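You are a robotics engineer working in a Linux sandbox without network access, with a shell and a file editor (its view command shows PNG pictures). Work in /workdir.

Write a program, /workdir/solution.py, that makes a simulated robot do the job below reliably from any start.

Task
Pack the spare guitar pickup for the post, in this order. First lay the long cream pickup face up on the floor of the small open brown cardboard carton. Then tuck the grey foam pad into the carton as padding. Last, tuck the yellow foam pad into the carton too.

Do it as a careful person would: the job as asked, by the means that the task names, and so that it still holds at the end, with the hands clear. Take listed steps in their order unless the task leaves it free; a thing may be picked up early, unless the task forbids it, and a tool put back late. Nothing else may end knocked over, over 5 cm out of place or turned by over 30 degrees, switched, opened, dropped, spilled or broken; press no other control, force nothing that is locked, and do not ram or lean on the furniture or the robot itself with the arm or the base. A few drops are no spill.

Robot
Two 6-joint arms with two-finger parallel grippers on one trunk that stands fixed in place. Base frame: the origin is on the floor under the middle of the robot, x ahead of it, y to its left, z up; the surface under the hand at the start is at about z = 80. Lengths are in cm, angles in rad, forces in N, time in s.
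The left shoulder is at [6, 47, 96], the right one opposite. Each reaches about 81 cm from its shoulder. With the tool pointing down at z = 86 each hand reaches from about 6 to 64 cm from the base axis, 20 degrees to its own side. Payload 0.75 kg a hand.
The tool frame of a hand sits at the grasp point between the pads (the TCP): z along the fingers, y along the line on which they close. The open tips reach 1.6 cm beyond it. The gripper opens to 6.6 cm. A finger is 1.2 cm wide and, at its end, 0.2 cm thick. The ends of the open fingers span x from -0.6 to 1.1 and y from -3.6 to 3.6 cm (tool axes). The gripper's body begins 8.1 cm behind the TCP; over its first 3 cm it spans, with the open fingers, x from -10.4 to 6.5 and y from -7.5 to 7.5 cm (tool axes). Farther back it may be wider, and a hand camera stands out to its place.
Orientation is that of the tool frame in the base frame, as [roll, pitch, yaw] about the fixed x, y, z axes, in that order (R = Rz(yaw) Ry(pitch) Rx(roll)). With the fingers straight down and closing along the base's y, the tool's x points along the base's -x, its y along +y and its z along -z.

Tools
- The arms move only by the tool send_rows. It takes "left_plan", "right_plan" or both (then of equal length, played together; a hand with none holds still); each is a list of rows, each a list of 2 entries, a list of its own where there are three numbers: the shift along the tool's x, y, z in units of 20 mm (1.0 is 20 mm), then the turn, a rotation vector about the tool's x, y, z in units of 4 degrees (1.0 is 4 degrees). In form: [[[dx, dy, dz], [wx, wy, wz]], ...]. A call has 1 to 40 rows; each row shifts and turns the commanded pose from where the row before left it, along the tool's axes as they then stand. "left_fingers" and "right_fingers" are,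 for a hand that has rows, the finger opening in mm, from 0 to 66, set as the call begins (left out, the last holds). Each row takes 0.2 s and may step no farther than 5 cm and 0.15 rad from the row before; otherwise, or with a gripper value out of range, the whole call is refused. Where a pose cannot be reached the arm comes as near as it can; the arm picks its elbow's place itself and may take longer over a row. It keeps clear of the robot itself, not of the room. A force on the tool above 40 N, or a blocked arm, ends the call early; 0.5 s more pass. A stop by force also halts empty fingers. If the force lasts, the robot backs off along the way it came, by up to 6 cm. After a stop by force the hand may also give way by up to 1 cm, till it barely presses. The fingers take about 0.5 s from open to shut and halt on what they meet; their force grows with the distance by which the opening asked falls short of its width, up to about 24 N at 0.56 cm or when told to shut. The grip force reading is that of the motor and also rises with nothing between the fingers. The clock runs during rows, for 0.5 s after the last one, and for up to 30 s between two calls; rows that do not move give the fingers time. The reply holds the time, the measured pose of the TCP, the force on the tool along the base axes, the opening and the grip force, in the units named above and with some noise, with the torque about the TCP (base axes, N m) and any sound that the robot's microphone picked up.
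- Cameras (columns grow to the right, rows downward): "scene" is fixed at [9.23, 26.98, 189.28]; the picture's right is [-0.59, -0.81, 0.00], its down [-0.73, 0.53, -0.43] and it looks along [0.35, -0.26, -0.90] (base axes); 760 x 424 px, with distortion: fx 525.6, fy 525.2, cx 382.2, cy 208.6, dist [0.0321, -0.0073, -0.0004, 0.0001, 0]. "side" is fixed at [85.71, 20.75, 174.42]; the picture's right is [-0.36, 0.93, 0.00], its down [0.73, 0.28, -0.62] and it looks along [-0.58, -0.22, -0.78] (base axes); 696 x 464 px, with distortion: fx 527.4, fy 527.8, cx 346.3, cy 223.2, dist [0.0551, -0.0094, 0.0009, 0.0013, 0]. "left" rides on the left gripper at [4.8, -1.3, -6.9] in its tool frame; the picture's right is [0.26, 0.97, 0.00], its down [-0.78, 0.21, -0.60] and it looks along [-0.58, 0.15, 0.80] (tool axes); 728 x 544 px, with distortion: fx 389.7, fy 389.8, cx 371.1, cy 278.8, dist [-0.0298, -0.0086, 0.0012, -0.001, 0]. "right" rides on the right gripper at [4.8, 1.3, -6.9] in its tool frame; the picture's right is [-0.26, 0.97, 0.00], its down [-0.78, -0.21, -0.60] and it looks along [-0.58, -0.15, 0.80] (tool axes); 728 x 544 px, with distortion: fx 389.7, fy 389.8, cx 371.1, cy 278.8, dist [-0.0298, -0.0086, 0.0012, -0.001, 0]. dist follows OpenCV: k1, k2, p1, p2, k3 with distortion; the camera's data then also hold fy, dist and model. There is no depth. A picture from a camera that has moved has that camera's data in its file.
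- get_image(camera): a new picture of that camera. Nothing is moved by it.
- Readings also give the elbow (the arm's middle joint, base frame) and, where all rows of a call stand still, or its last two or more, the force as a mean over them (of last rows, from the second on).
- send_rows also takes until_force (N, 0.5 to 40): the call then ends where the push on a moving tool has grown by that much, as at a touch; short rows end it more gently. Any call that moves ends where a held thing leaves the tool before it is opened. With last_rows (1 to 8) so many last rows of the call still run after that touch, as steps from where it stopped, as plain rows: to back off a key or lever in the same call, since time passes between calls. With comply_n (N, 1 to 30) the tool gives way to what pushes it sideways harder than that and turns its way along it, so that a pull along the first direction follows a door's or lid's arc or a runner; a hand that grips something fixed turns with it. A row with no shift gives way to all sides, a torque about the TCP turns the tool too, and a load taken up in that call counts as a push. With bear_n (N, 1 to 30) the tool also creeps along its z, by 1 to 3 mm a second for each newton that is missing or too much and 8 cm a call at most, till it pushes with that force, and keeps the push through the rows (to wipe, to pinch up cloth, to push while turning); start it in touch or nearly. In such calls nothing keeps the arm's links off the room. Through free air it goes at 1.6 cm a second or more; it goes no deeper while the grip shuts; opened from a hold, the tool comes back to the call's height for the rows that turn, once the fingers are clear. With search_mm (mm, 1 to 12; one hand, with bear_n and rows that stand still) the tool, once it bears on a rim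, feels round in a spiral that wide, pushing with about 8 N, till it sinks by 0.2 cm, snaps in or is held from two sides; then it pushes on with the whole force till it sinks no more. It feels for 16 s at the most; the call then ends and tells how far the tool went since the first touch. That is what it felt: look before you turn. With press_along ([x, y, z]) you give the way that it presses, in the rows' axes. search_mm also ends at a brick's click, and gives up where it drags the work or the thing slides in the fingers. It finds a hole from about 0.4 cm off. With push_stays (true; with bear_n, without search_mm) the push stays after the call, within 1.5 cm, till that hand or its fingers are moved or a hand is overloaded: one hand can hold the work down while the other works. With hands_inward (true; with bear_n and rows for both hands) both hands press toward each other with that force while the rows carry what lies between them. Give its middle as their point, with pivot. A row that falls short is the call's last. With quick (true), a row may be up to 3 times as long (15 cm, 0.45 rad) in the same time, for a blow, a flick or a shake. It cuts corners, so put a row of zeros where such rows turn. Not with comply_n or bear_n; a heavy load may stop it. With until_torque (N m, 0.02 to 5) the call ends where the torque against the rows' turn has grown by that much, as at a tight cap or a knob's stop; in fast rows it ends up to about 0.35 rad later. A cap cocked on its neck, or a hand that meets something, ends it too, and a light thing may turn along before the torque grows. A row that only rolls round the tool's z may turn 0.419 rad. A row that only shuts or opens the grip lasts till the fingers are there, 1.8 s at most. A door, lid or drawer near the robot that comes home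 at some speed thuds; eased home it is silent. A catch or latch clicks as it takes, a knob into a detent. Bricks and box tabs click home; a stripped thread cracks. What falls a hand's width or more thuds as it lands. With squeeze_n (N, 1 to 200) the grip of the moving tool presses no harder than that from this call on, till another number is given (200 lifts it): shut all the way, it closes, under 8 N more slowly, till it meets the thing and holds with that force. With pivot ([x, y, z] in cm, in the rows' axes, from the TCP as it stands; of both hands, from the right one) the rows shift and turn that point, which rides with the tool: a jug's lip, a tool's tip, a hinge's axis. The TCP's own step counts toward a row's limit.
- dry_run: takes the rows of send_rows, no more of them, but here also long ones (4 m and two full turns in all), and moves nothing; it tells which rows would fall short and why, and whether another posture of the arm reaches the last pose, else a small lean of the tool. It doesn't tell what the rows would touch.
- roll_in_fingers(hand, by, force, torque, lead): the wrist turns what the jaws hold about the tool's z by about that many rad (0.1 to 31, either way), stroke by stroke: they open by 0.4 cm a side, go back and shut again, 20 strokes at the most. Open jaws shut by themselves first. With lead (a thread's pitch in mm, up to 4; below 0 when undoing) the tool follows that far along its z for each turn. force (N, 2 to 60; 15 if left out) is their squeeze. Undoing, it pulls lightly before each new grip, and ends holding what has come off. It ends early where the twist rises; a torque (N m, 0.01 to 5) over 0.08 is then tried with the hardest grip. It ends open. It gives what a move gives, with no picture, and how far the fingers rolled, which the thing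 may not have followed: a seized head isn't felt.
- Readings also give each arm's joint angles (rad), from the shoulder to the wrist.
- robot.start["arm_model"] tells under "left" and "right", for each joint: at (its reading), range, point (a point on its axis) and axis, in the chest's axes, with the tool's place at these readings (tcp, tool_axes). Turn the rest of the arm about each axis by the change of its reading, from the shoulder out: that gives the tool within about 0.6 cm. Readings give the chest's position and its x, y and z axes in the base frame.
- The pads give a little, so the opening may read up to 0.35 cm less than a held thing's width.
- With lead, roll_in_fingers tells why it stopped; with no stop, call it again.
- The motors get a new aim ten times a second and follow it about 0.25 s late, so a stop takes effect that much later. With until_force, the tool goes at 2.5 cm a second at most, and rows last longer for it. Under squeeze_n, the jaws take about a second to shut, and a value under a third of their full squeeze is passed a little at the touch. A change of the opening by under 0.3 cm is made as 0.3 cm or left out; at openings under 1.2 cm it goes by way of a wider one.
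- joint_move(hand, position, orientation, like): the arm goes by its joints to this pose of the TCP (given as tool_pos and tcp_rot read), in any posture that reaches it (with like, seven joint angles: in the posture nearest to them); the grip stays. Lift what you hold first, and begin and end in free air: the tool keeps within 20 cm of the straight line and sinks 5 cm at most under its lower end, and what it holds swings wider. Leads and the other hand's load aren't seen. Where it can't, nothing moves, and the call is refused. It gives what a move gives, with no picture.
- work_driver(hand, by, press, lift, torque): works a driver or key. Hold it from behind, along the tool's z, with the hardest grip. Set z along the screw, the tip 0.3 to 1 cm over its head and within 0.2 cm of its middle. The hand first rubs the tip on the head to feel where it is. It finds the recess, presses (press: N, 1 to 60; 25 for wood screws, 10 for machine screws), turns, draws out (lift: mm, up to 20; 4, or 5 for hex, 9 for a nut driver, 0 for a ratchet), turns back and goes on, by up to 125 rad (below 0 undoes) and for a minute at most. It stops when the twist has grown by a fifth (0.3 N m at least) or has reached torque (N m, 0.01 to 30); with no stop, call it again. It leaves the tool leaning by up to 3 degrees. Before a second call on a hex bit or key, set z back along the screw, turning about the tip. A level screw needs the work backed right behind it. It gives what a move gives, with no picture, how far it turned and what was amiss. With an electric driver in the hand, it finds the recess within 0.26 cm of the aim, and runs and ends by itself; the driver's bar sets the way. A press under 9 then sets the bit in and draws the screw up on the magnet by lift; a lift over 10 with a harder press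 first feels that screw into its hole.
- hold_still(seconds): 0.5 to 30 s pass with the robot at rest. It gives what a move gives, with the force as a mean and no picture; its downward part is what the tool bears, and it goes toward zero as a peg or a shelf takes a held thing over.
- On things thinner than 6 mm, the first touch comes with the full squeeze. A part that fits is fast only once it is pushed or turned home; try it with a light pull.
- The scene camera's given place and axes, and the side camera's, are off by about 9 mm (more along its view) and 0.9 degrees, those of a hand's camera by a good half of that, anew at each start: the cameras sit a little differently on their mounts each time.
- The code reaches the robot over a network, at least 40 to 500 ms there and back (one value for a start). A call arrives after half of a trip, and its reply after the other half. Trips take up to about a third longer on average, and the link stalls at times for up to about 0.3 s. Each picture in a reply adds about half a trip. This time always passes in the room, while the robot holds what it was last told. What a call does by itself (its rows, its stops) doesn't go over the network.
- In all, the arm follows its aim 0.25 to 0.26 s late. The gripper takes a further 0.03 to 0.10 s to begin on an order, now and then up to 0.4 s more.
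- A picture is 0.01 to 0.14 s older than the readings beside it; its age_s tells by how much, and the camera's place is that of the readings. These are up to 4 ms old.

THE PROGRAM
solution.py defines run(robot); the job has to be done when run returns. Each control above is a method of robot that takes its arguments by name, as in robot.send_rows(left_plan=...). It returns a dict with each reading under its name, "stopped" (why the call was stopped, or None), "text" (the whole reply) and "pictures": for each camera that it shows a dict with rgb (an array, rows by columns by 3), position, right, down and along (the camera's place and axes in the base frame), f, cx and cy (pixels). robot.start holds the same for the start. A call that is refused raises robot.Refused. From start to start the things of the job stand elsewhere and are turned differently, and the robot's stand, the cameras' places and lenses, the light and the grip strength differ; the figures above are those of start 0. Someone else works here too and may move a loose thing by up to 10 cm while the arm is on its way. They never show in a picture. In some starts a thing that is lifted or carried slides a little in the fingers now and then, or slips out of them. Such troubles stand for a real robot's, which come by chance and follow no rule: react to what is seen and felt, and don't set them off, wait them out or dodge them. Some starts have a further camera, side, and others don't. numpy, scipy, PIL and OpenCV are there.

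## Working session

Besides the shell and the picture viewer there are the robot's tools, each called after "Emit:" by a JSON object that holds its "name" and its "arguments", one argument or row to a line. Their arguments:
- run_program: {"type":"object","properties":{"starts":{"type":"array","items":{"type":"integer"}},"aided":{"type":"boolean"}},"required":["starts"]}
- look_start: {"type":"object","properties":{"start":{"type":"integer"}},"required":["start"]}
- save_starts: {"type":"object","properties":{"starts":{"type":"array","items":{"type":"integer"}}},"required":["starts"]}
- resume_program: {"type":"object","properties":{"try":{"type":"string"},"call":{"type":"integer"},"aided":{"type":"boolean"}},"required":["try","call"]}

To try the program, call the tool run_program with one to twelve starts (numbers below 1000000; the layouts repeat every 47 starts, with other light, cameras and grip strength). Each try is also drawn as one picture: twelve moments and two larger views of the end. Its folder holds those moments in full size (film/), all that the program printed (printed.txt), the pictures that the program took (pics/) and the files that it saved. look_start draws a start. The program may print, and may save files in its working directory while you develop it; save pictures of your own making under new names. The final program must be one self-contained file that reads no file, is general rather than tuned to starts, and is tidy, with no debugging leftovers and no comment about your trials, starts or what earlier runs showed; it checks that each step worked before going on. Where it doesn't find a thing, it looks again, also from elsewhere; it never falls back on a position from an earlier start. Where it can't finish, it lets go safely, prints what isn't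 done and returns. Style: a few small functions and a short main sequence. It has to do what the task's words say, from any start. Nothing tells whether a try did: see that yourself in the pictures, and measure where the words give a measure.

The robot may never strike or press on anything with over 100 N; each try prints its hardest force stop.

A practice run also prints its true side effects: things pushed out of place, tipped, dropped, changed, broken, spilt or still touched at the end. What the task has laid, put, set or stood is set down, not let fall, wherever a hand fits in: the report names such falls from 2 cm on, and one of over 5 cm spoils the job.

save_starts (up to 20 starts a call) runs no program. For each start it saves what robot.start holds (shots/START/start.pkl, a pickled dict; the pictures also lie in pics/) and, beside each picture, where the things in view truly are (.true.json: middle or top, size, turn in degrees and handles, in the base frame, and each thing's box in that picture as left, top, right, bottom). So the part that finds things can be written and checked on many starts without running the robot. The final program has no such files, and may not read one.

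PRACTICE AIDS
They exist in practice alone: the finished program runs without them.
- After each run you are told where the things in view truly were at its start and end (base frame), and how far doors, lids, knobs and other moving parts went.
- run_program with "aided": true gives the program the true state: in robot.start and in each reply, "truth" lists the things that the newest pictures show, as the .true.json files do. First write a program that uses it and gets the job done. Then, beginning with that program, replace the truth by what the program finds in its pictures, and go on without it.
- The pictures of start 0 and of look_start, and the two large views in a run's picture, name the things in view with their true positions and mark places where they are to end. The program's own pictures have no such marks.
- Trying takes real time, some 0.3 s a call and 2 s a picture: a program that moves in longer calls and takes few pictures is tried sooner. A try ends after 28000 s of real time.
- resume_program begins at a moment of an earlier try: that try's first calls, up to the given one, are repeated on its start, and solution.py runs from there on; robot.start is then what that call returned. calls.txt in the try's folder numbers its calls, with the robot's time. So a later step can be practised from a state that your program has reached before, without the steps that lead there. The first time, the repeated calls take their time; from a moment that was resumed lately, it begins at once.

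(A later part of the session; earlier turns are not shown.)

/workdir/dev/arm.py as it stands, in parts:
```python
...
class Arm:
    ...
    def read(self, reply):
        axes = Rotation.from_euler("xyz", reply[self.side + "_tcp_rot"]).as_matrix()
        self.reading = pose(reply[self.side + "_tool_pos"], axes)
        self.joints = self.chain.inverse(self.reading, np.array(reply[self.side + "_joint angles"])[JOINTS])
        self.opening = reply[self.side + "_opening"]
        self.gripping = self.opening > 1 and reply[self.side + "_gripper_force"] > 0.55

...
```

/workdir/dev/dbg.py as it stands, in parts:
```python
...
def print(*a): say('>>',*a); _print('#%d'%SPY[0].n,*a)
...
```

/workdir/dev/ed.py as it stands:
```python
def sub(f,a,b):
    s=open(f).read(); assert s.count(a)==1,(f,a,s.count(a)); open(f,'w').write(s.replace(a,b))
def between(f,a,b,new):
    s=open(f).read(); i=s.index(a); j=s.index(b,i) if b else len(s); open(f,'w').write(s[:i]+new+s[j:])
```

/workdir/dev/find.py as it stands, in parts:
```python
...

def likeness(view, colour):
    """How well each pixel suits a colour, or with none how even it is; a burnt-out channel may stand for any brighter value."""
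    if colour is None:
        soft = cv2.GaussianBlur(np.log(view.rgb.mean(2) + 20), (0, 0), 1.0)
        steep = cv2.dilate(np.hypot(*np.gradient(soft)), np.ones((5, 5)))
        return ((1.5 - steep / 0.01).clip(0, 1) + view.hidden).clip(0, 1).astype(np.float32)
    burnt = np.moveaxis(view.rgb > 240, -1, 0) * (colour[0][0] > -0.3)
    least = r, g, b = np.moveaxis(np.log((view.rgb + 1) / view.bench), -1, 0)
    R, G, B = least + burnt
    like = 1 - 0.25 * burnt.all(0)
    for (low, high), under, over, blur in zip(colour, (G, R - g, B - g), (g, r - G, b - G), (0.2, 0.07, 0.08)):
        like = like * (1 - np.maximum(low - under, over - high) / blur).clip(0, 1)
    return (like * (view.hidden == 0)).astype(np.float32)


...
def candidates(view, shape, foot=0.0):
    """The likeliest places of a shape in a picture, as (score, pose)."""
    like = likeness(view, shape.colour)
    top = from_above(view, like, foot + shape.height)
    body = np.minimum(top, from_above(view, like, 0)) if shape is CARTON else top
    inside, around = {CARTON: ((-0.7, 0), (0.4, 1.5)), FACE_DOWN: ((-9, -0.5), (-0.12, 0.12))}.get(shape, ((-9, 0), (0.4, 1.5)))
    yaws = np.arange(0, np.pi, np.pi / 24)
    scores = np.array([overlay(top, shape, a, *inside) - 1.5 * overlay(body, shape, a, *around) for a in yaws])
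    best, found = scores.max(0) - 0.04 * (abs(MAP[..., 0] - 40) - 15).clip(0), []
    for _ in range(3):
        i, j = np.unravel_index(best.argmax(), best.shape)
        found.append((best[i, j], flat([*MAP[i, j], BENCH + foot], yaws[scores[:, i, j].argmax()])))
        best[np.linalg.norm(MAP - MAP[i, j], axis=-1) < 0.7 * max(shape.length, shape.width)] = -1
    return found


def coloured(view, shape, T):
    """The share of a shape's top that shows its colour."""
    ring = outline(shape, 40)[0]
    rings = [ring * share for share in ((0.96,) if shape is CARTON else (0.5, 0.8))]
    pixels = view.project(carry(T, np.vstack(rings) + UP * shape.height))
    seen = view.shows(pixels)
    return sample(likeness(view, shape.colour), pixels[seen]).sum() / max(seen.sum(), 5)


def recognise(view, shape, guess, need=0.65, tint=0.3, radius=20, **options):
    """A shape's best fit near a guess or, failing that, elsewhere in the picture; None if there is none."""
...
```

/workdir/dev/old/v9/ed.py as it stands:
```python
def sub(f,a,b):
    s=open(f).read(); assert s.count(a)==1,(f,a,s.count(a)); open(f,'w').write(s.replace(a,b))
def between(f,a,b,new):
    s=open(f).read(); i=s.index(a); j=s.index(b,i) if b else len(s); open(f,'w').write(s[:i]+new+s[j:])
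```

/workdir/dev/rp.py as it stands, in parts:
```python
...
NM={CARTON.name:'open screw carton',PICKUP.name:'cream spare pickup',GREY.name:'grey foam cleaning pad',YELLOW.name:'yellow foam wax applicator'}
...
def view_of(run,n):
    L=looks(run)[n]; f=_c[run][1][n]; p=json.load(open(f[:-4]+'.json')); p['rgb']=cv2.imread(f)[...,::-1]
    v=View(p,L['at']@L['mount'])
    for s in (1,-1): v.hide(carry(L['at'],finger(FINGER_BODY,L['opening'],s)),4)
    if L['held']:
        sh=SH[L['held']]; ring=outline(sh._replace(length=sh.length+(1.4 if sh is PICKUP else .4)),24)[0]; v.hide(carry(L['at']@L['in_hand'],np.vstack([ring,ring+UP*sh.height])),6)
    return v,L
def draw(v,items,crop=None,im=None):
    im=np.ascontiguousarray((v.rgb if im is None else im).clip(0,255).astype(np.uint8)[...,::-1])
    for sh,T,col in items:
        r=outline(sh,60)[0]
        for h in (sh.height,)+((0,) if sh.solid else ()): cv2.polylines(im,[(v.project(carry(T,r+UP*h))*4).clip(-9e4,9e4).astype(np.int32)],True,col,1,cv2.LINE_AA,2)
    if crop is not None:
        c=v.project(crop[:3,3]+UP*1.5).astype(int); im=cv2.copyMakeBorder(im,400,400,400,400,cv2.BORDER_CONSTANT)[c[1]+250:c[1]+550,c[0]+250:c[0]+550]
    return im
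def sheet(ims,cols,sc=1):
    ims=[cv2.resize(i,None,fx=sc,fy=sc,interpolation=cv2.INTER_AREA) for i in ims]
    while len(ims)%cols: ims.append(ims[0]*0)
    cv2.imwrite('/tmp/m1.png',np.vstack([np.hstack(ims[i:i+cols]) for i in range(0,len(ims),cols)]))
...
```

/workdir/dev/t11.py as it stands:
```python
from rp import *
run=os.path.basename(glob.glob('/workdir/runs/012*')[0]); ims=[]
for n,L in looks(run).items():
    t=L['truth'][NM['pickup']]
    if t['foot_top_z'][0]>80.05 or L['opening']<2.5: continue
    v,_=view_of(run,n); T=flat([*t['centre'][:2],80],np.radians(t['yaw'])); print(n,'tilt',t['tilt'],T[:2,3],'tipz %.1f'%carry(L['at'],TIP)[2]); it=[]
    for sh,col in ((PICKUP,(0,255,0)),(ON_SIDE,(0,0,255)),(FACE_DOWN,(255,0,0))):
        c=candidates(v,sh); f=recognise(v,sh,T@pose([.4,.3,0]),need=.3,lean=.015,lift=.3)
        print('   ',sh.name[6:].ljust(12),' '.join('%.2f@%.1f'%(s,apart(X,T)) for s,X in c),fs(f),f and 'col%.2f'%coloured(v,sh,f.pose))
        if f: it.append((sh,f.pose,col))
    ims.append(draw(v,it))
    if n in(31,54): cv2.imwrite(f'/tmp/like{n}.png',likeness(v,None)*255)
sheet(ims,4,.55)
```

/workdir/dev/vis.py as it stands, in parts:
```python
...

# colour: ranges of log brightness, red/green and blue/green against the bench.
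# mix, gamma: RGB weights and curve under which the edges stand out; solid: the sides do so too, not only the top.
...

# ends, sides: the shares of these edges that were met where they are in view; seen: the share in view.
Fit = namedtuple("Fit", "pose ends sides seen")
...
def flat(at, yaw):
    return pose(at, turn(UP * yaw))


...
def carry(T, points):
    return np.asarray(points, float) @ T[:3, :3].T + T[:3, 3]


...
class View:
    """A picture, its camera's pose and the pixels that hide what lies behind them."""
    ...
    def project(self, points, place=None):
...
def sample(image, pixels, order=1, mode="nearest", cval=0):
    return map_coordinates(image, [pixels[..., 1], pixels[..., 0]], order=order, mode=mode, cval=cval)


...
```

View /tmp/m1.png

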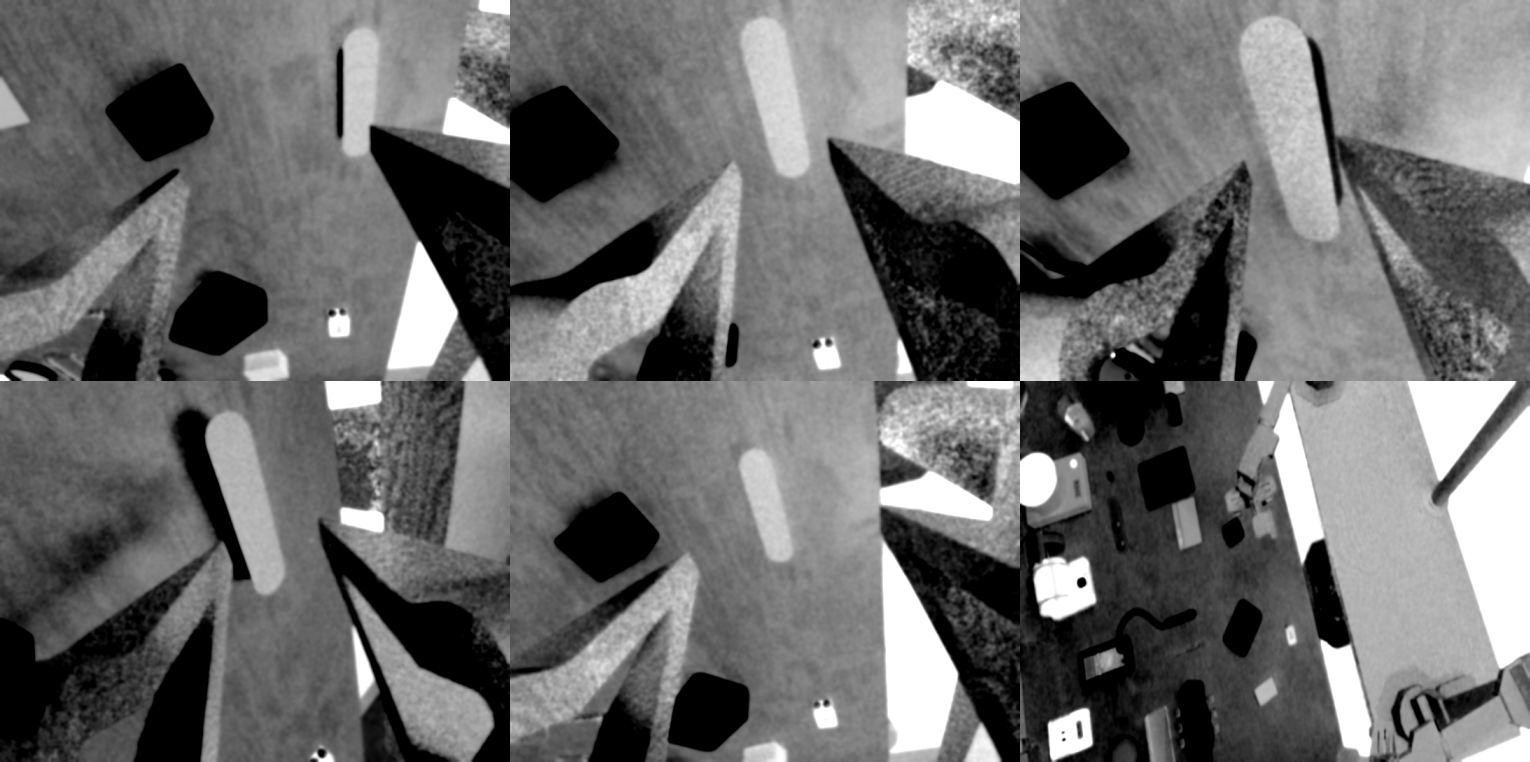

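```bash
cd /workdir/dev; cp old/v9/vis.py old/v9/find.py .; python3 - <<'E'
from ed import *
between('vis.py','# colour: ranges of log','# ends, sides:','''# colour: ranges of log brightness, red/green and blue/green against the bench; fade: how fast likeness ends beyond them.
# mix, gamma: RGB weights and curve under which the edges stand out; solid: the sides do so too, not only the top.
Shape = namedtuple("Shape", "name length width height radius foot colour mix gamma solid glare fade",
                   defaults=[1.0, False, 0.0, (0.2, 0.07, 0.08)])
CARTON = Shape("carton", 11.2, 7.2, 3.6, 1.0, 0.0, ((-0.7, 0.9), (0.13, 0.4), (-0.45, -0.17)), (1.5, 0, -1.5), solid=True)
PICKUP = Shape("pickup", 7.05, 1.84, 1.45, 0.91, 0.2, ((0.45, 2), (-0.06, 0.06), (-0.14, 0.04)), (0, 0, 1))
GREY = Shape("grey pad", 5.97, 3.97, 2.8, 0.2, 0.1, ((0.38, 1), (-0.07, 0.0), (0.01, 0.1)), (0, 0, 1))
YELLOW = Shape("yellow pad", 4.04, 5.04, 2.8, 0.2, 0.1, ((0.3, 2), (-0.08, 0.08), (-0.6, -0.12)), (-1, 2.5, -1), 0.1, True, 0.7)
ON_SIDE = PICKUP._replace(name="pickup on its side", width=1.25, height=1.8, radius=0.1, foot=0.6)
FACE_DOWN = Shape("pickup on its face", 8.4, 2.1, 1.55, 1.04, 1.3, ((-0.9, 0.3), (-0.06, -0.01), (0.03, 0.09)), (-4, 0, 4), 0.1,
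                  fade=(0.2, 0.03, 0.03))

''')
sub('find.py','def likeness(view, colour):','def likeness(view, colour, fade=CARTON.fade):')
sub('find.py','(g, r - G, b - G), (0.2, 0.07, 0.08)):','(g, r - G, b - G), fade):')
sub('find.py','like = likeness(view, shape.colour)','like = likeness(view, shape.colour, shape.fade)')
sub('find.py','sample(likeness(view, shape.colour), pixels','sample(likeness(view, shape.colour, shape.fade), pixels')
s=open('t11.py').read().replace("    if n in(31,54): cv2.imwrite(f'/tmp/like{n}.png',likeness(v,None)*255)\n","").replace('need=.3,lean=.015,lift=.3','need=.3,lean=.015'); open('t11.py','w').write(s)
E
python3 t11.py | grep -v None
```

```text
30 tilt 180 [ 34.9 -10.2] tipz 91.2
     on its face 0.65@0.2 0.47@40.5 0.39@46.4 [ 34.93 -10.11  80.13] yaw -91 tilt 0.2 e0.81 s0.69 seen0.87 col1.00
33 tilt 180 [ 34.9 -10.2] tipz 87.0
     on its face 0.61@0.2 0.31@36.0 0.24@6.0 [ 34.86 -10.15  80.08] yaw -91 tilt 0.2 e0.82 s0.77 seen1.00 col1.00
36 tilt 180 [ 34.9 -10.2] tipz 81.4
     on its face 0.63@0.2 0.28@6.1 0.14@32.7 [ 34.76 -10.13  80.06] yaw -92 tilt 0.3 e0.82 s0.84 seen1.00 col0.82
48 tilt 180 [ 35.8 -10.3] tipz 82.7
     on its face 0.59@0.1 0.54@18.5 0.15@5.9 [29.02  6.1  79.98] yaw -90 tilt 0.1 e1.00 s1.00 seen0.53 col0.75
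50 tilt 180 [ 36.  -10.3] tipz 84.0
     on its face 0.74@0.1 0.58@21.2 0.16@27.1 [ 36.07 -10.33  80.03] yaw -91 tilt 0.7 e0.95 s0.95 seen1.00 col0.83
53 tilt 180 [ 36.  -10.3] tipz 91.0
     on its face 0.68@0.1 0.48@39.3 0.46@40.0 [ 35.99 -10.27  80.06] yaw -91 tilt 0.2 e0.91 s0.70 seen1.00 col0.99
56 tilt 180 [ 36.  -10.3] tipz 87.1
     on its face 0.66@0.3 0.40@6.3 0.22@35.9 [ 35.94 -10.32  80.07] yaw -91 tilt 0.1 e0.77 s0.73 seen1.00 col1.00
59 tilt 180 [ 36.  -10.3] tipz 80.7
     on its face 0.45@0.2 0.16@6.1 0.06@6.7 [ 35.84 -10.32  80.07] yaw -92 tilt 0.4 e0.59 s0.84 seen1.00 col0.61
71 tilt 97 [ 36.  -10.3] tipz 81.9
                 0.56@0.5 0.23@38.8 0.23@22.9 [ 35.67 -10.15  79.92] yaw -92 tilt 0.1 e0.59 s0.48 seen1.00 col0.46
     on its side 0.66@0.3 0.29@21.8 0.23@37.2 [35.12 -9.92 79.24] yaw -93 tilt 1.9 e0.89 s0.97 seen1.00 col0.85
73 tilt 97 [ 36.  -10.3] tipz 84.3
                 0.51@0.5 0.31@28.2 0.09@5.1 [35.45 -9.98 79.6 ] yaw -92 tilt 0.4 e0.73 s0.50 seen1.00 col0.42
     on its side 0.66@0.5 0.28@27.1 0.16@4.6 [34.98 -9.88 78.99] yaw -92 tilt 2.1 e0.94 s0.97 seen1.00 col0.75
76 tilt 97 [ 36.  -10.3] tipz 91.4
                 0.63@0.3 0.55@52.0 0.50@45.7 [36.02 -9.56 77.31] yaw -92 tilt 0.4 e0.55 s0.82 seen1.00 col0.64
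     on its side 0.74@0.3 0.63@50.9 0.44@44.4 [ 35.81 -10.46  80.03] yaw -92 tilt 1.2 e1.00 s1.00 seen1.00 col0.75
79 tilt 97 [ 36.  -10.3] tipz 87.2
                 0.62@0.3 0.29@15.0 0.11@4.9 [ 36.   -10.11  77.89] yaw -92 tilt 0.4 e0.50 s0.97 seen1.00 col0.61
     on its side 0.72@0.3 0.29@15.0 0.16@4.8 [ 35.73 -10.36  79.78] yaw -92 tilt 2.8 e1.00 s1.00 seen1.00 col0.75
82 tilt 97 [ 36.  -10.3] tipz 80.1
                 0.74@0.3 0.40@5.6 0.14@11.9 [ 36.03 -10.62  80.42] yaw -92 tilt 0.2 e0.41 s0.48 seen0.97 col0.56
     on its side 0.86@0.5 0.39@5.5 0.16@4.6 [ 35.74 -10.46  80.45] yaw -92 tilt 0.3 e0.50 s0.93 seen1.00 col0.92
94 tilt 97 [ 35.4 -10.2] tipz 81.9
                 0.50@0.7 0.32@20.6 0.19@40.0 [34.92 -9.92 79.83] yaw -88 tilt 0.2 e0.55 s0.50 seen1.00 col0.41
     on its side 0.58@0.5 0.33@19.2 0.25@44.1 [34.29 -9.77 79.16] yaw -90 tilt 3.4 e0.89 s0.96 seen1.00 col0.77
96 tilt 97 [ 35.4 -10.2] tipz 84.1
                 0.51@0.4 0.41@24.6 0.08@5.3 [34.82 -9.79 79.64] yaw -88 tilt 0.4 e0.68 s0.50 seen1.00 col0.41
     on its side 0.60@0.3 0.35@22.9 0.12@5.3 [34.21 -9.64 78.98] yaw -89 tilt 2.8 e0.83 s0.97 seen1.00 col0.77
     on its face 0.61@18.3 0.16@12.5 0.10@24.2 [30.25  5.35 80.44] yaw -90 tilt 0.3 e1.00 s0.85 seen0.63 col0.69
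99 tilt 97 [ 35.4 -10.2] tipz 91.6
                 0.65@0.2 0.54@52.2 0.16@41.6 [35.64 -9.43 76.26] yaw -88 tilt 0.7 e0.45 s0.94 seen1.00 col0.78
     on its side 0.73@0.3 0.63@51.2 0.21@40.3 [ 35.33 -10.35  79.85] yaw -88 tilt 0.9 e1.00 s1.00 seen1.00 col0.75
```

```bash
cd /workdir/dev; sed -i 's/(-4, 0, 4), 0.1,/(-7, 0, 7), 0.1,/' vis.py; python3 t11.py | grep -v None | grep "face\|tilt 180"; python3 - <<'E'
from rp import *
run=os.path.basename(glob.glob('/workdir/runs/012*')[0]); ims=[]
for n in (76,79,82,99):
    v,L=view_of(run,n); t=L['truth'][NM['pickup']]; T=flat([*t['centre'][:2],80],np.radians(t['yaw'])); T=recognise(v,ON_SIDE,T,need=.3,lean=.015).pose
    dark=cv2.erode(v.rgb.max(2),np.ones((5,5))); im=draw(v,[])
    for s in (1,-1):
        p=v.project(carry(T,[[x,.7*s,1.05] for x in (-4.1,-3.9,3.9,4.1)])); print(n,s,sample(dark,p).round(),sample(dark,p).mean().round())
        for q in p: cv2.circle(im,tuple(q.astype(int)),2,(0,0,255) if s>0 else (0,255,0))
    c=v.project(T[:3,3]).astype(int); ims.append(cv2.copyMakeBorder(im,200,200,200,200,0)[c[1]-0:c[1]+330,c[0]+100:c[0]+300])
sheet(ims,4,2)
# scene view of the face-down pickup
for f in sorted(glob.glob('/workdir/runs/011_start6/pics/*_scene.png'))[2:5]:
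    p=json.load(open(f[:-4]+'.json')); p['rgb']=cv2.imread(f)[...,::-1]; v=View(p); print(f[-13:],[(round(float(s),2),T[:2,3]) for s,T in candidates(v,FACE_DOWN)])
E
```

```text
30 tilt 180 [ 34.9 -10.2] tipz 91.2
     on its face 0.65@0.2 0.47@40.5 0.39@46.4 [ 34.93 -10.11  80.15] yaw -91 tilt 0.3 e1.00 s1.00 seen0.86 col1.00
33 tilt 180 [ 34.9 -10.2] tipz 87.0
     on its face 0.61@0.2 0.31@36.0 0.24@6.0 [ 34.86 -10.16  80.09] yaw -91 tilt 0.2 e0.95 s0.96 seen1.00 col1.00
36 tilt 180 [ 34.9 -10.2] tipz 81.4
     on its face 0.63@0.2 0.28@6.1 0.14@32.7 [ 34.76 -10.13  80.06] yaw -92 tilt 0.2 e1.00 s0.94 seen1.00 col0.82
48 tilt 180 [ 35.8 -10.3] tipz 82.7
     on its face 0.59@0.1 0.54@18.5 0.15@5.9 [ 35.9  -10.27  80.05] yaw -91 tilt 0.5 e1.00 s0.95 seen0.81 col0.72
50 tilt 180 [ 36.  -10.3] tipz 84.0
     on its face 0.74@0.1 0.58@21.2 0.16@27.1 [ 36.07 -10.33  80.03] yaw -91 tilt 0.8 e1.00 s1.00 seen1.00 col0.83
53 tilt 180 [ 36.  -10.3] tipz 91.0
     on its face 0.68@0.1 0.48@39.3 0.46@40.0 [ 35.99 -10.28  80.08] yaw -91 tilt 0.3 e1.00 s0.98 seen1.00 col0.99
56 tilt 180 [ 36.  -10.3] tipz 87.1
     on its face 0.66@0.3 0.40@6.3 0.22@35.9 [ 35.94 -10.32  80.05] yaw -91 tilt 0.2 e1.00 s0.97 seen1.00 col1.00
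59 tilt 180 [ 36.  -10.3] tipz 80.7
     on its face 0.45@0.2 0.16@6.1 0.06@6.7 [ 35.84 -10.32  80.07] yaw -92 tilt 0.4 e0.82 s0.97 seen1.00 col0.62
     on its face 0.61@18.3 0.16@12.5 0.10@24.2 [30.33  5.2  80.5 ] yaw -90 tilt 0.4 e1.00 s0.90 seen0.62 col0.69
76 1 [ 91. 107.  44.  97.] 85.0
76 -1 [130. 130. 139. 136.] 134.0
79 1 [68. 84. 48. 49.] 62.0
79 -1 [128. 129. 130. 128.] 129.0
82 1 [84. 87. 54. 84.] 77.0
82 -1 [125. 123.  94.  95.] 109.0
99 1 [106. 113.  40.  79.] 85.0
99 -1 [121. 127. 126. 129.] 126.0
011_scene.png [(0.35, array([17.25, 13.  ])), (0.35, array([17.25,  3.  ])), (0.35, array([ 17.25, -24.  ]))]
032_scene.png [(0.34, array([17.25,  3.25])), (0.34, array([ 17.25, -24.25])), (0.32, array([17.25, 12.75]))]
042_scene.png [(0.37, array([17.25,  2.5 ])), (0.33, array([ 17.25, -38.  ])), (0.31, array([ 17.25, -11.75]))]
```

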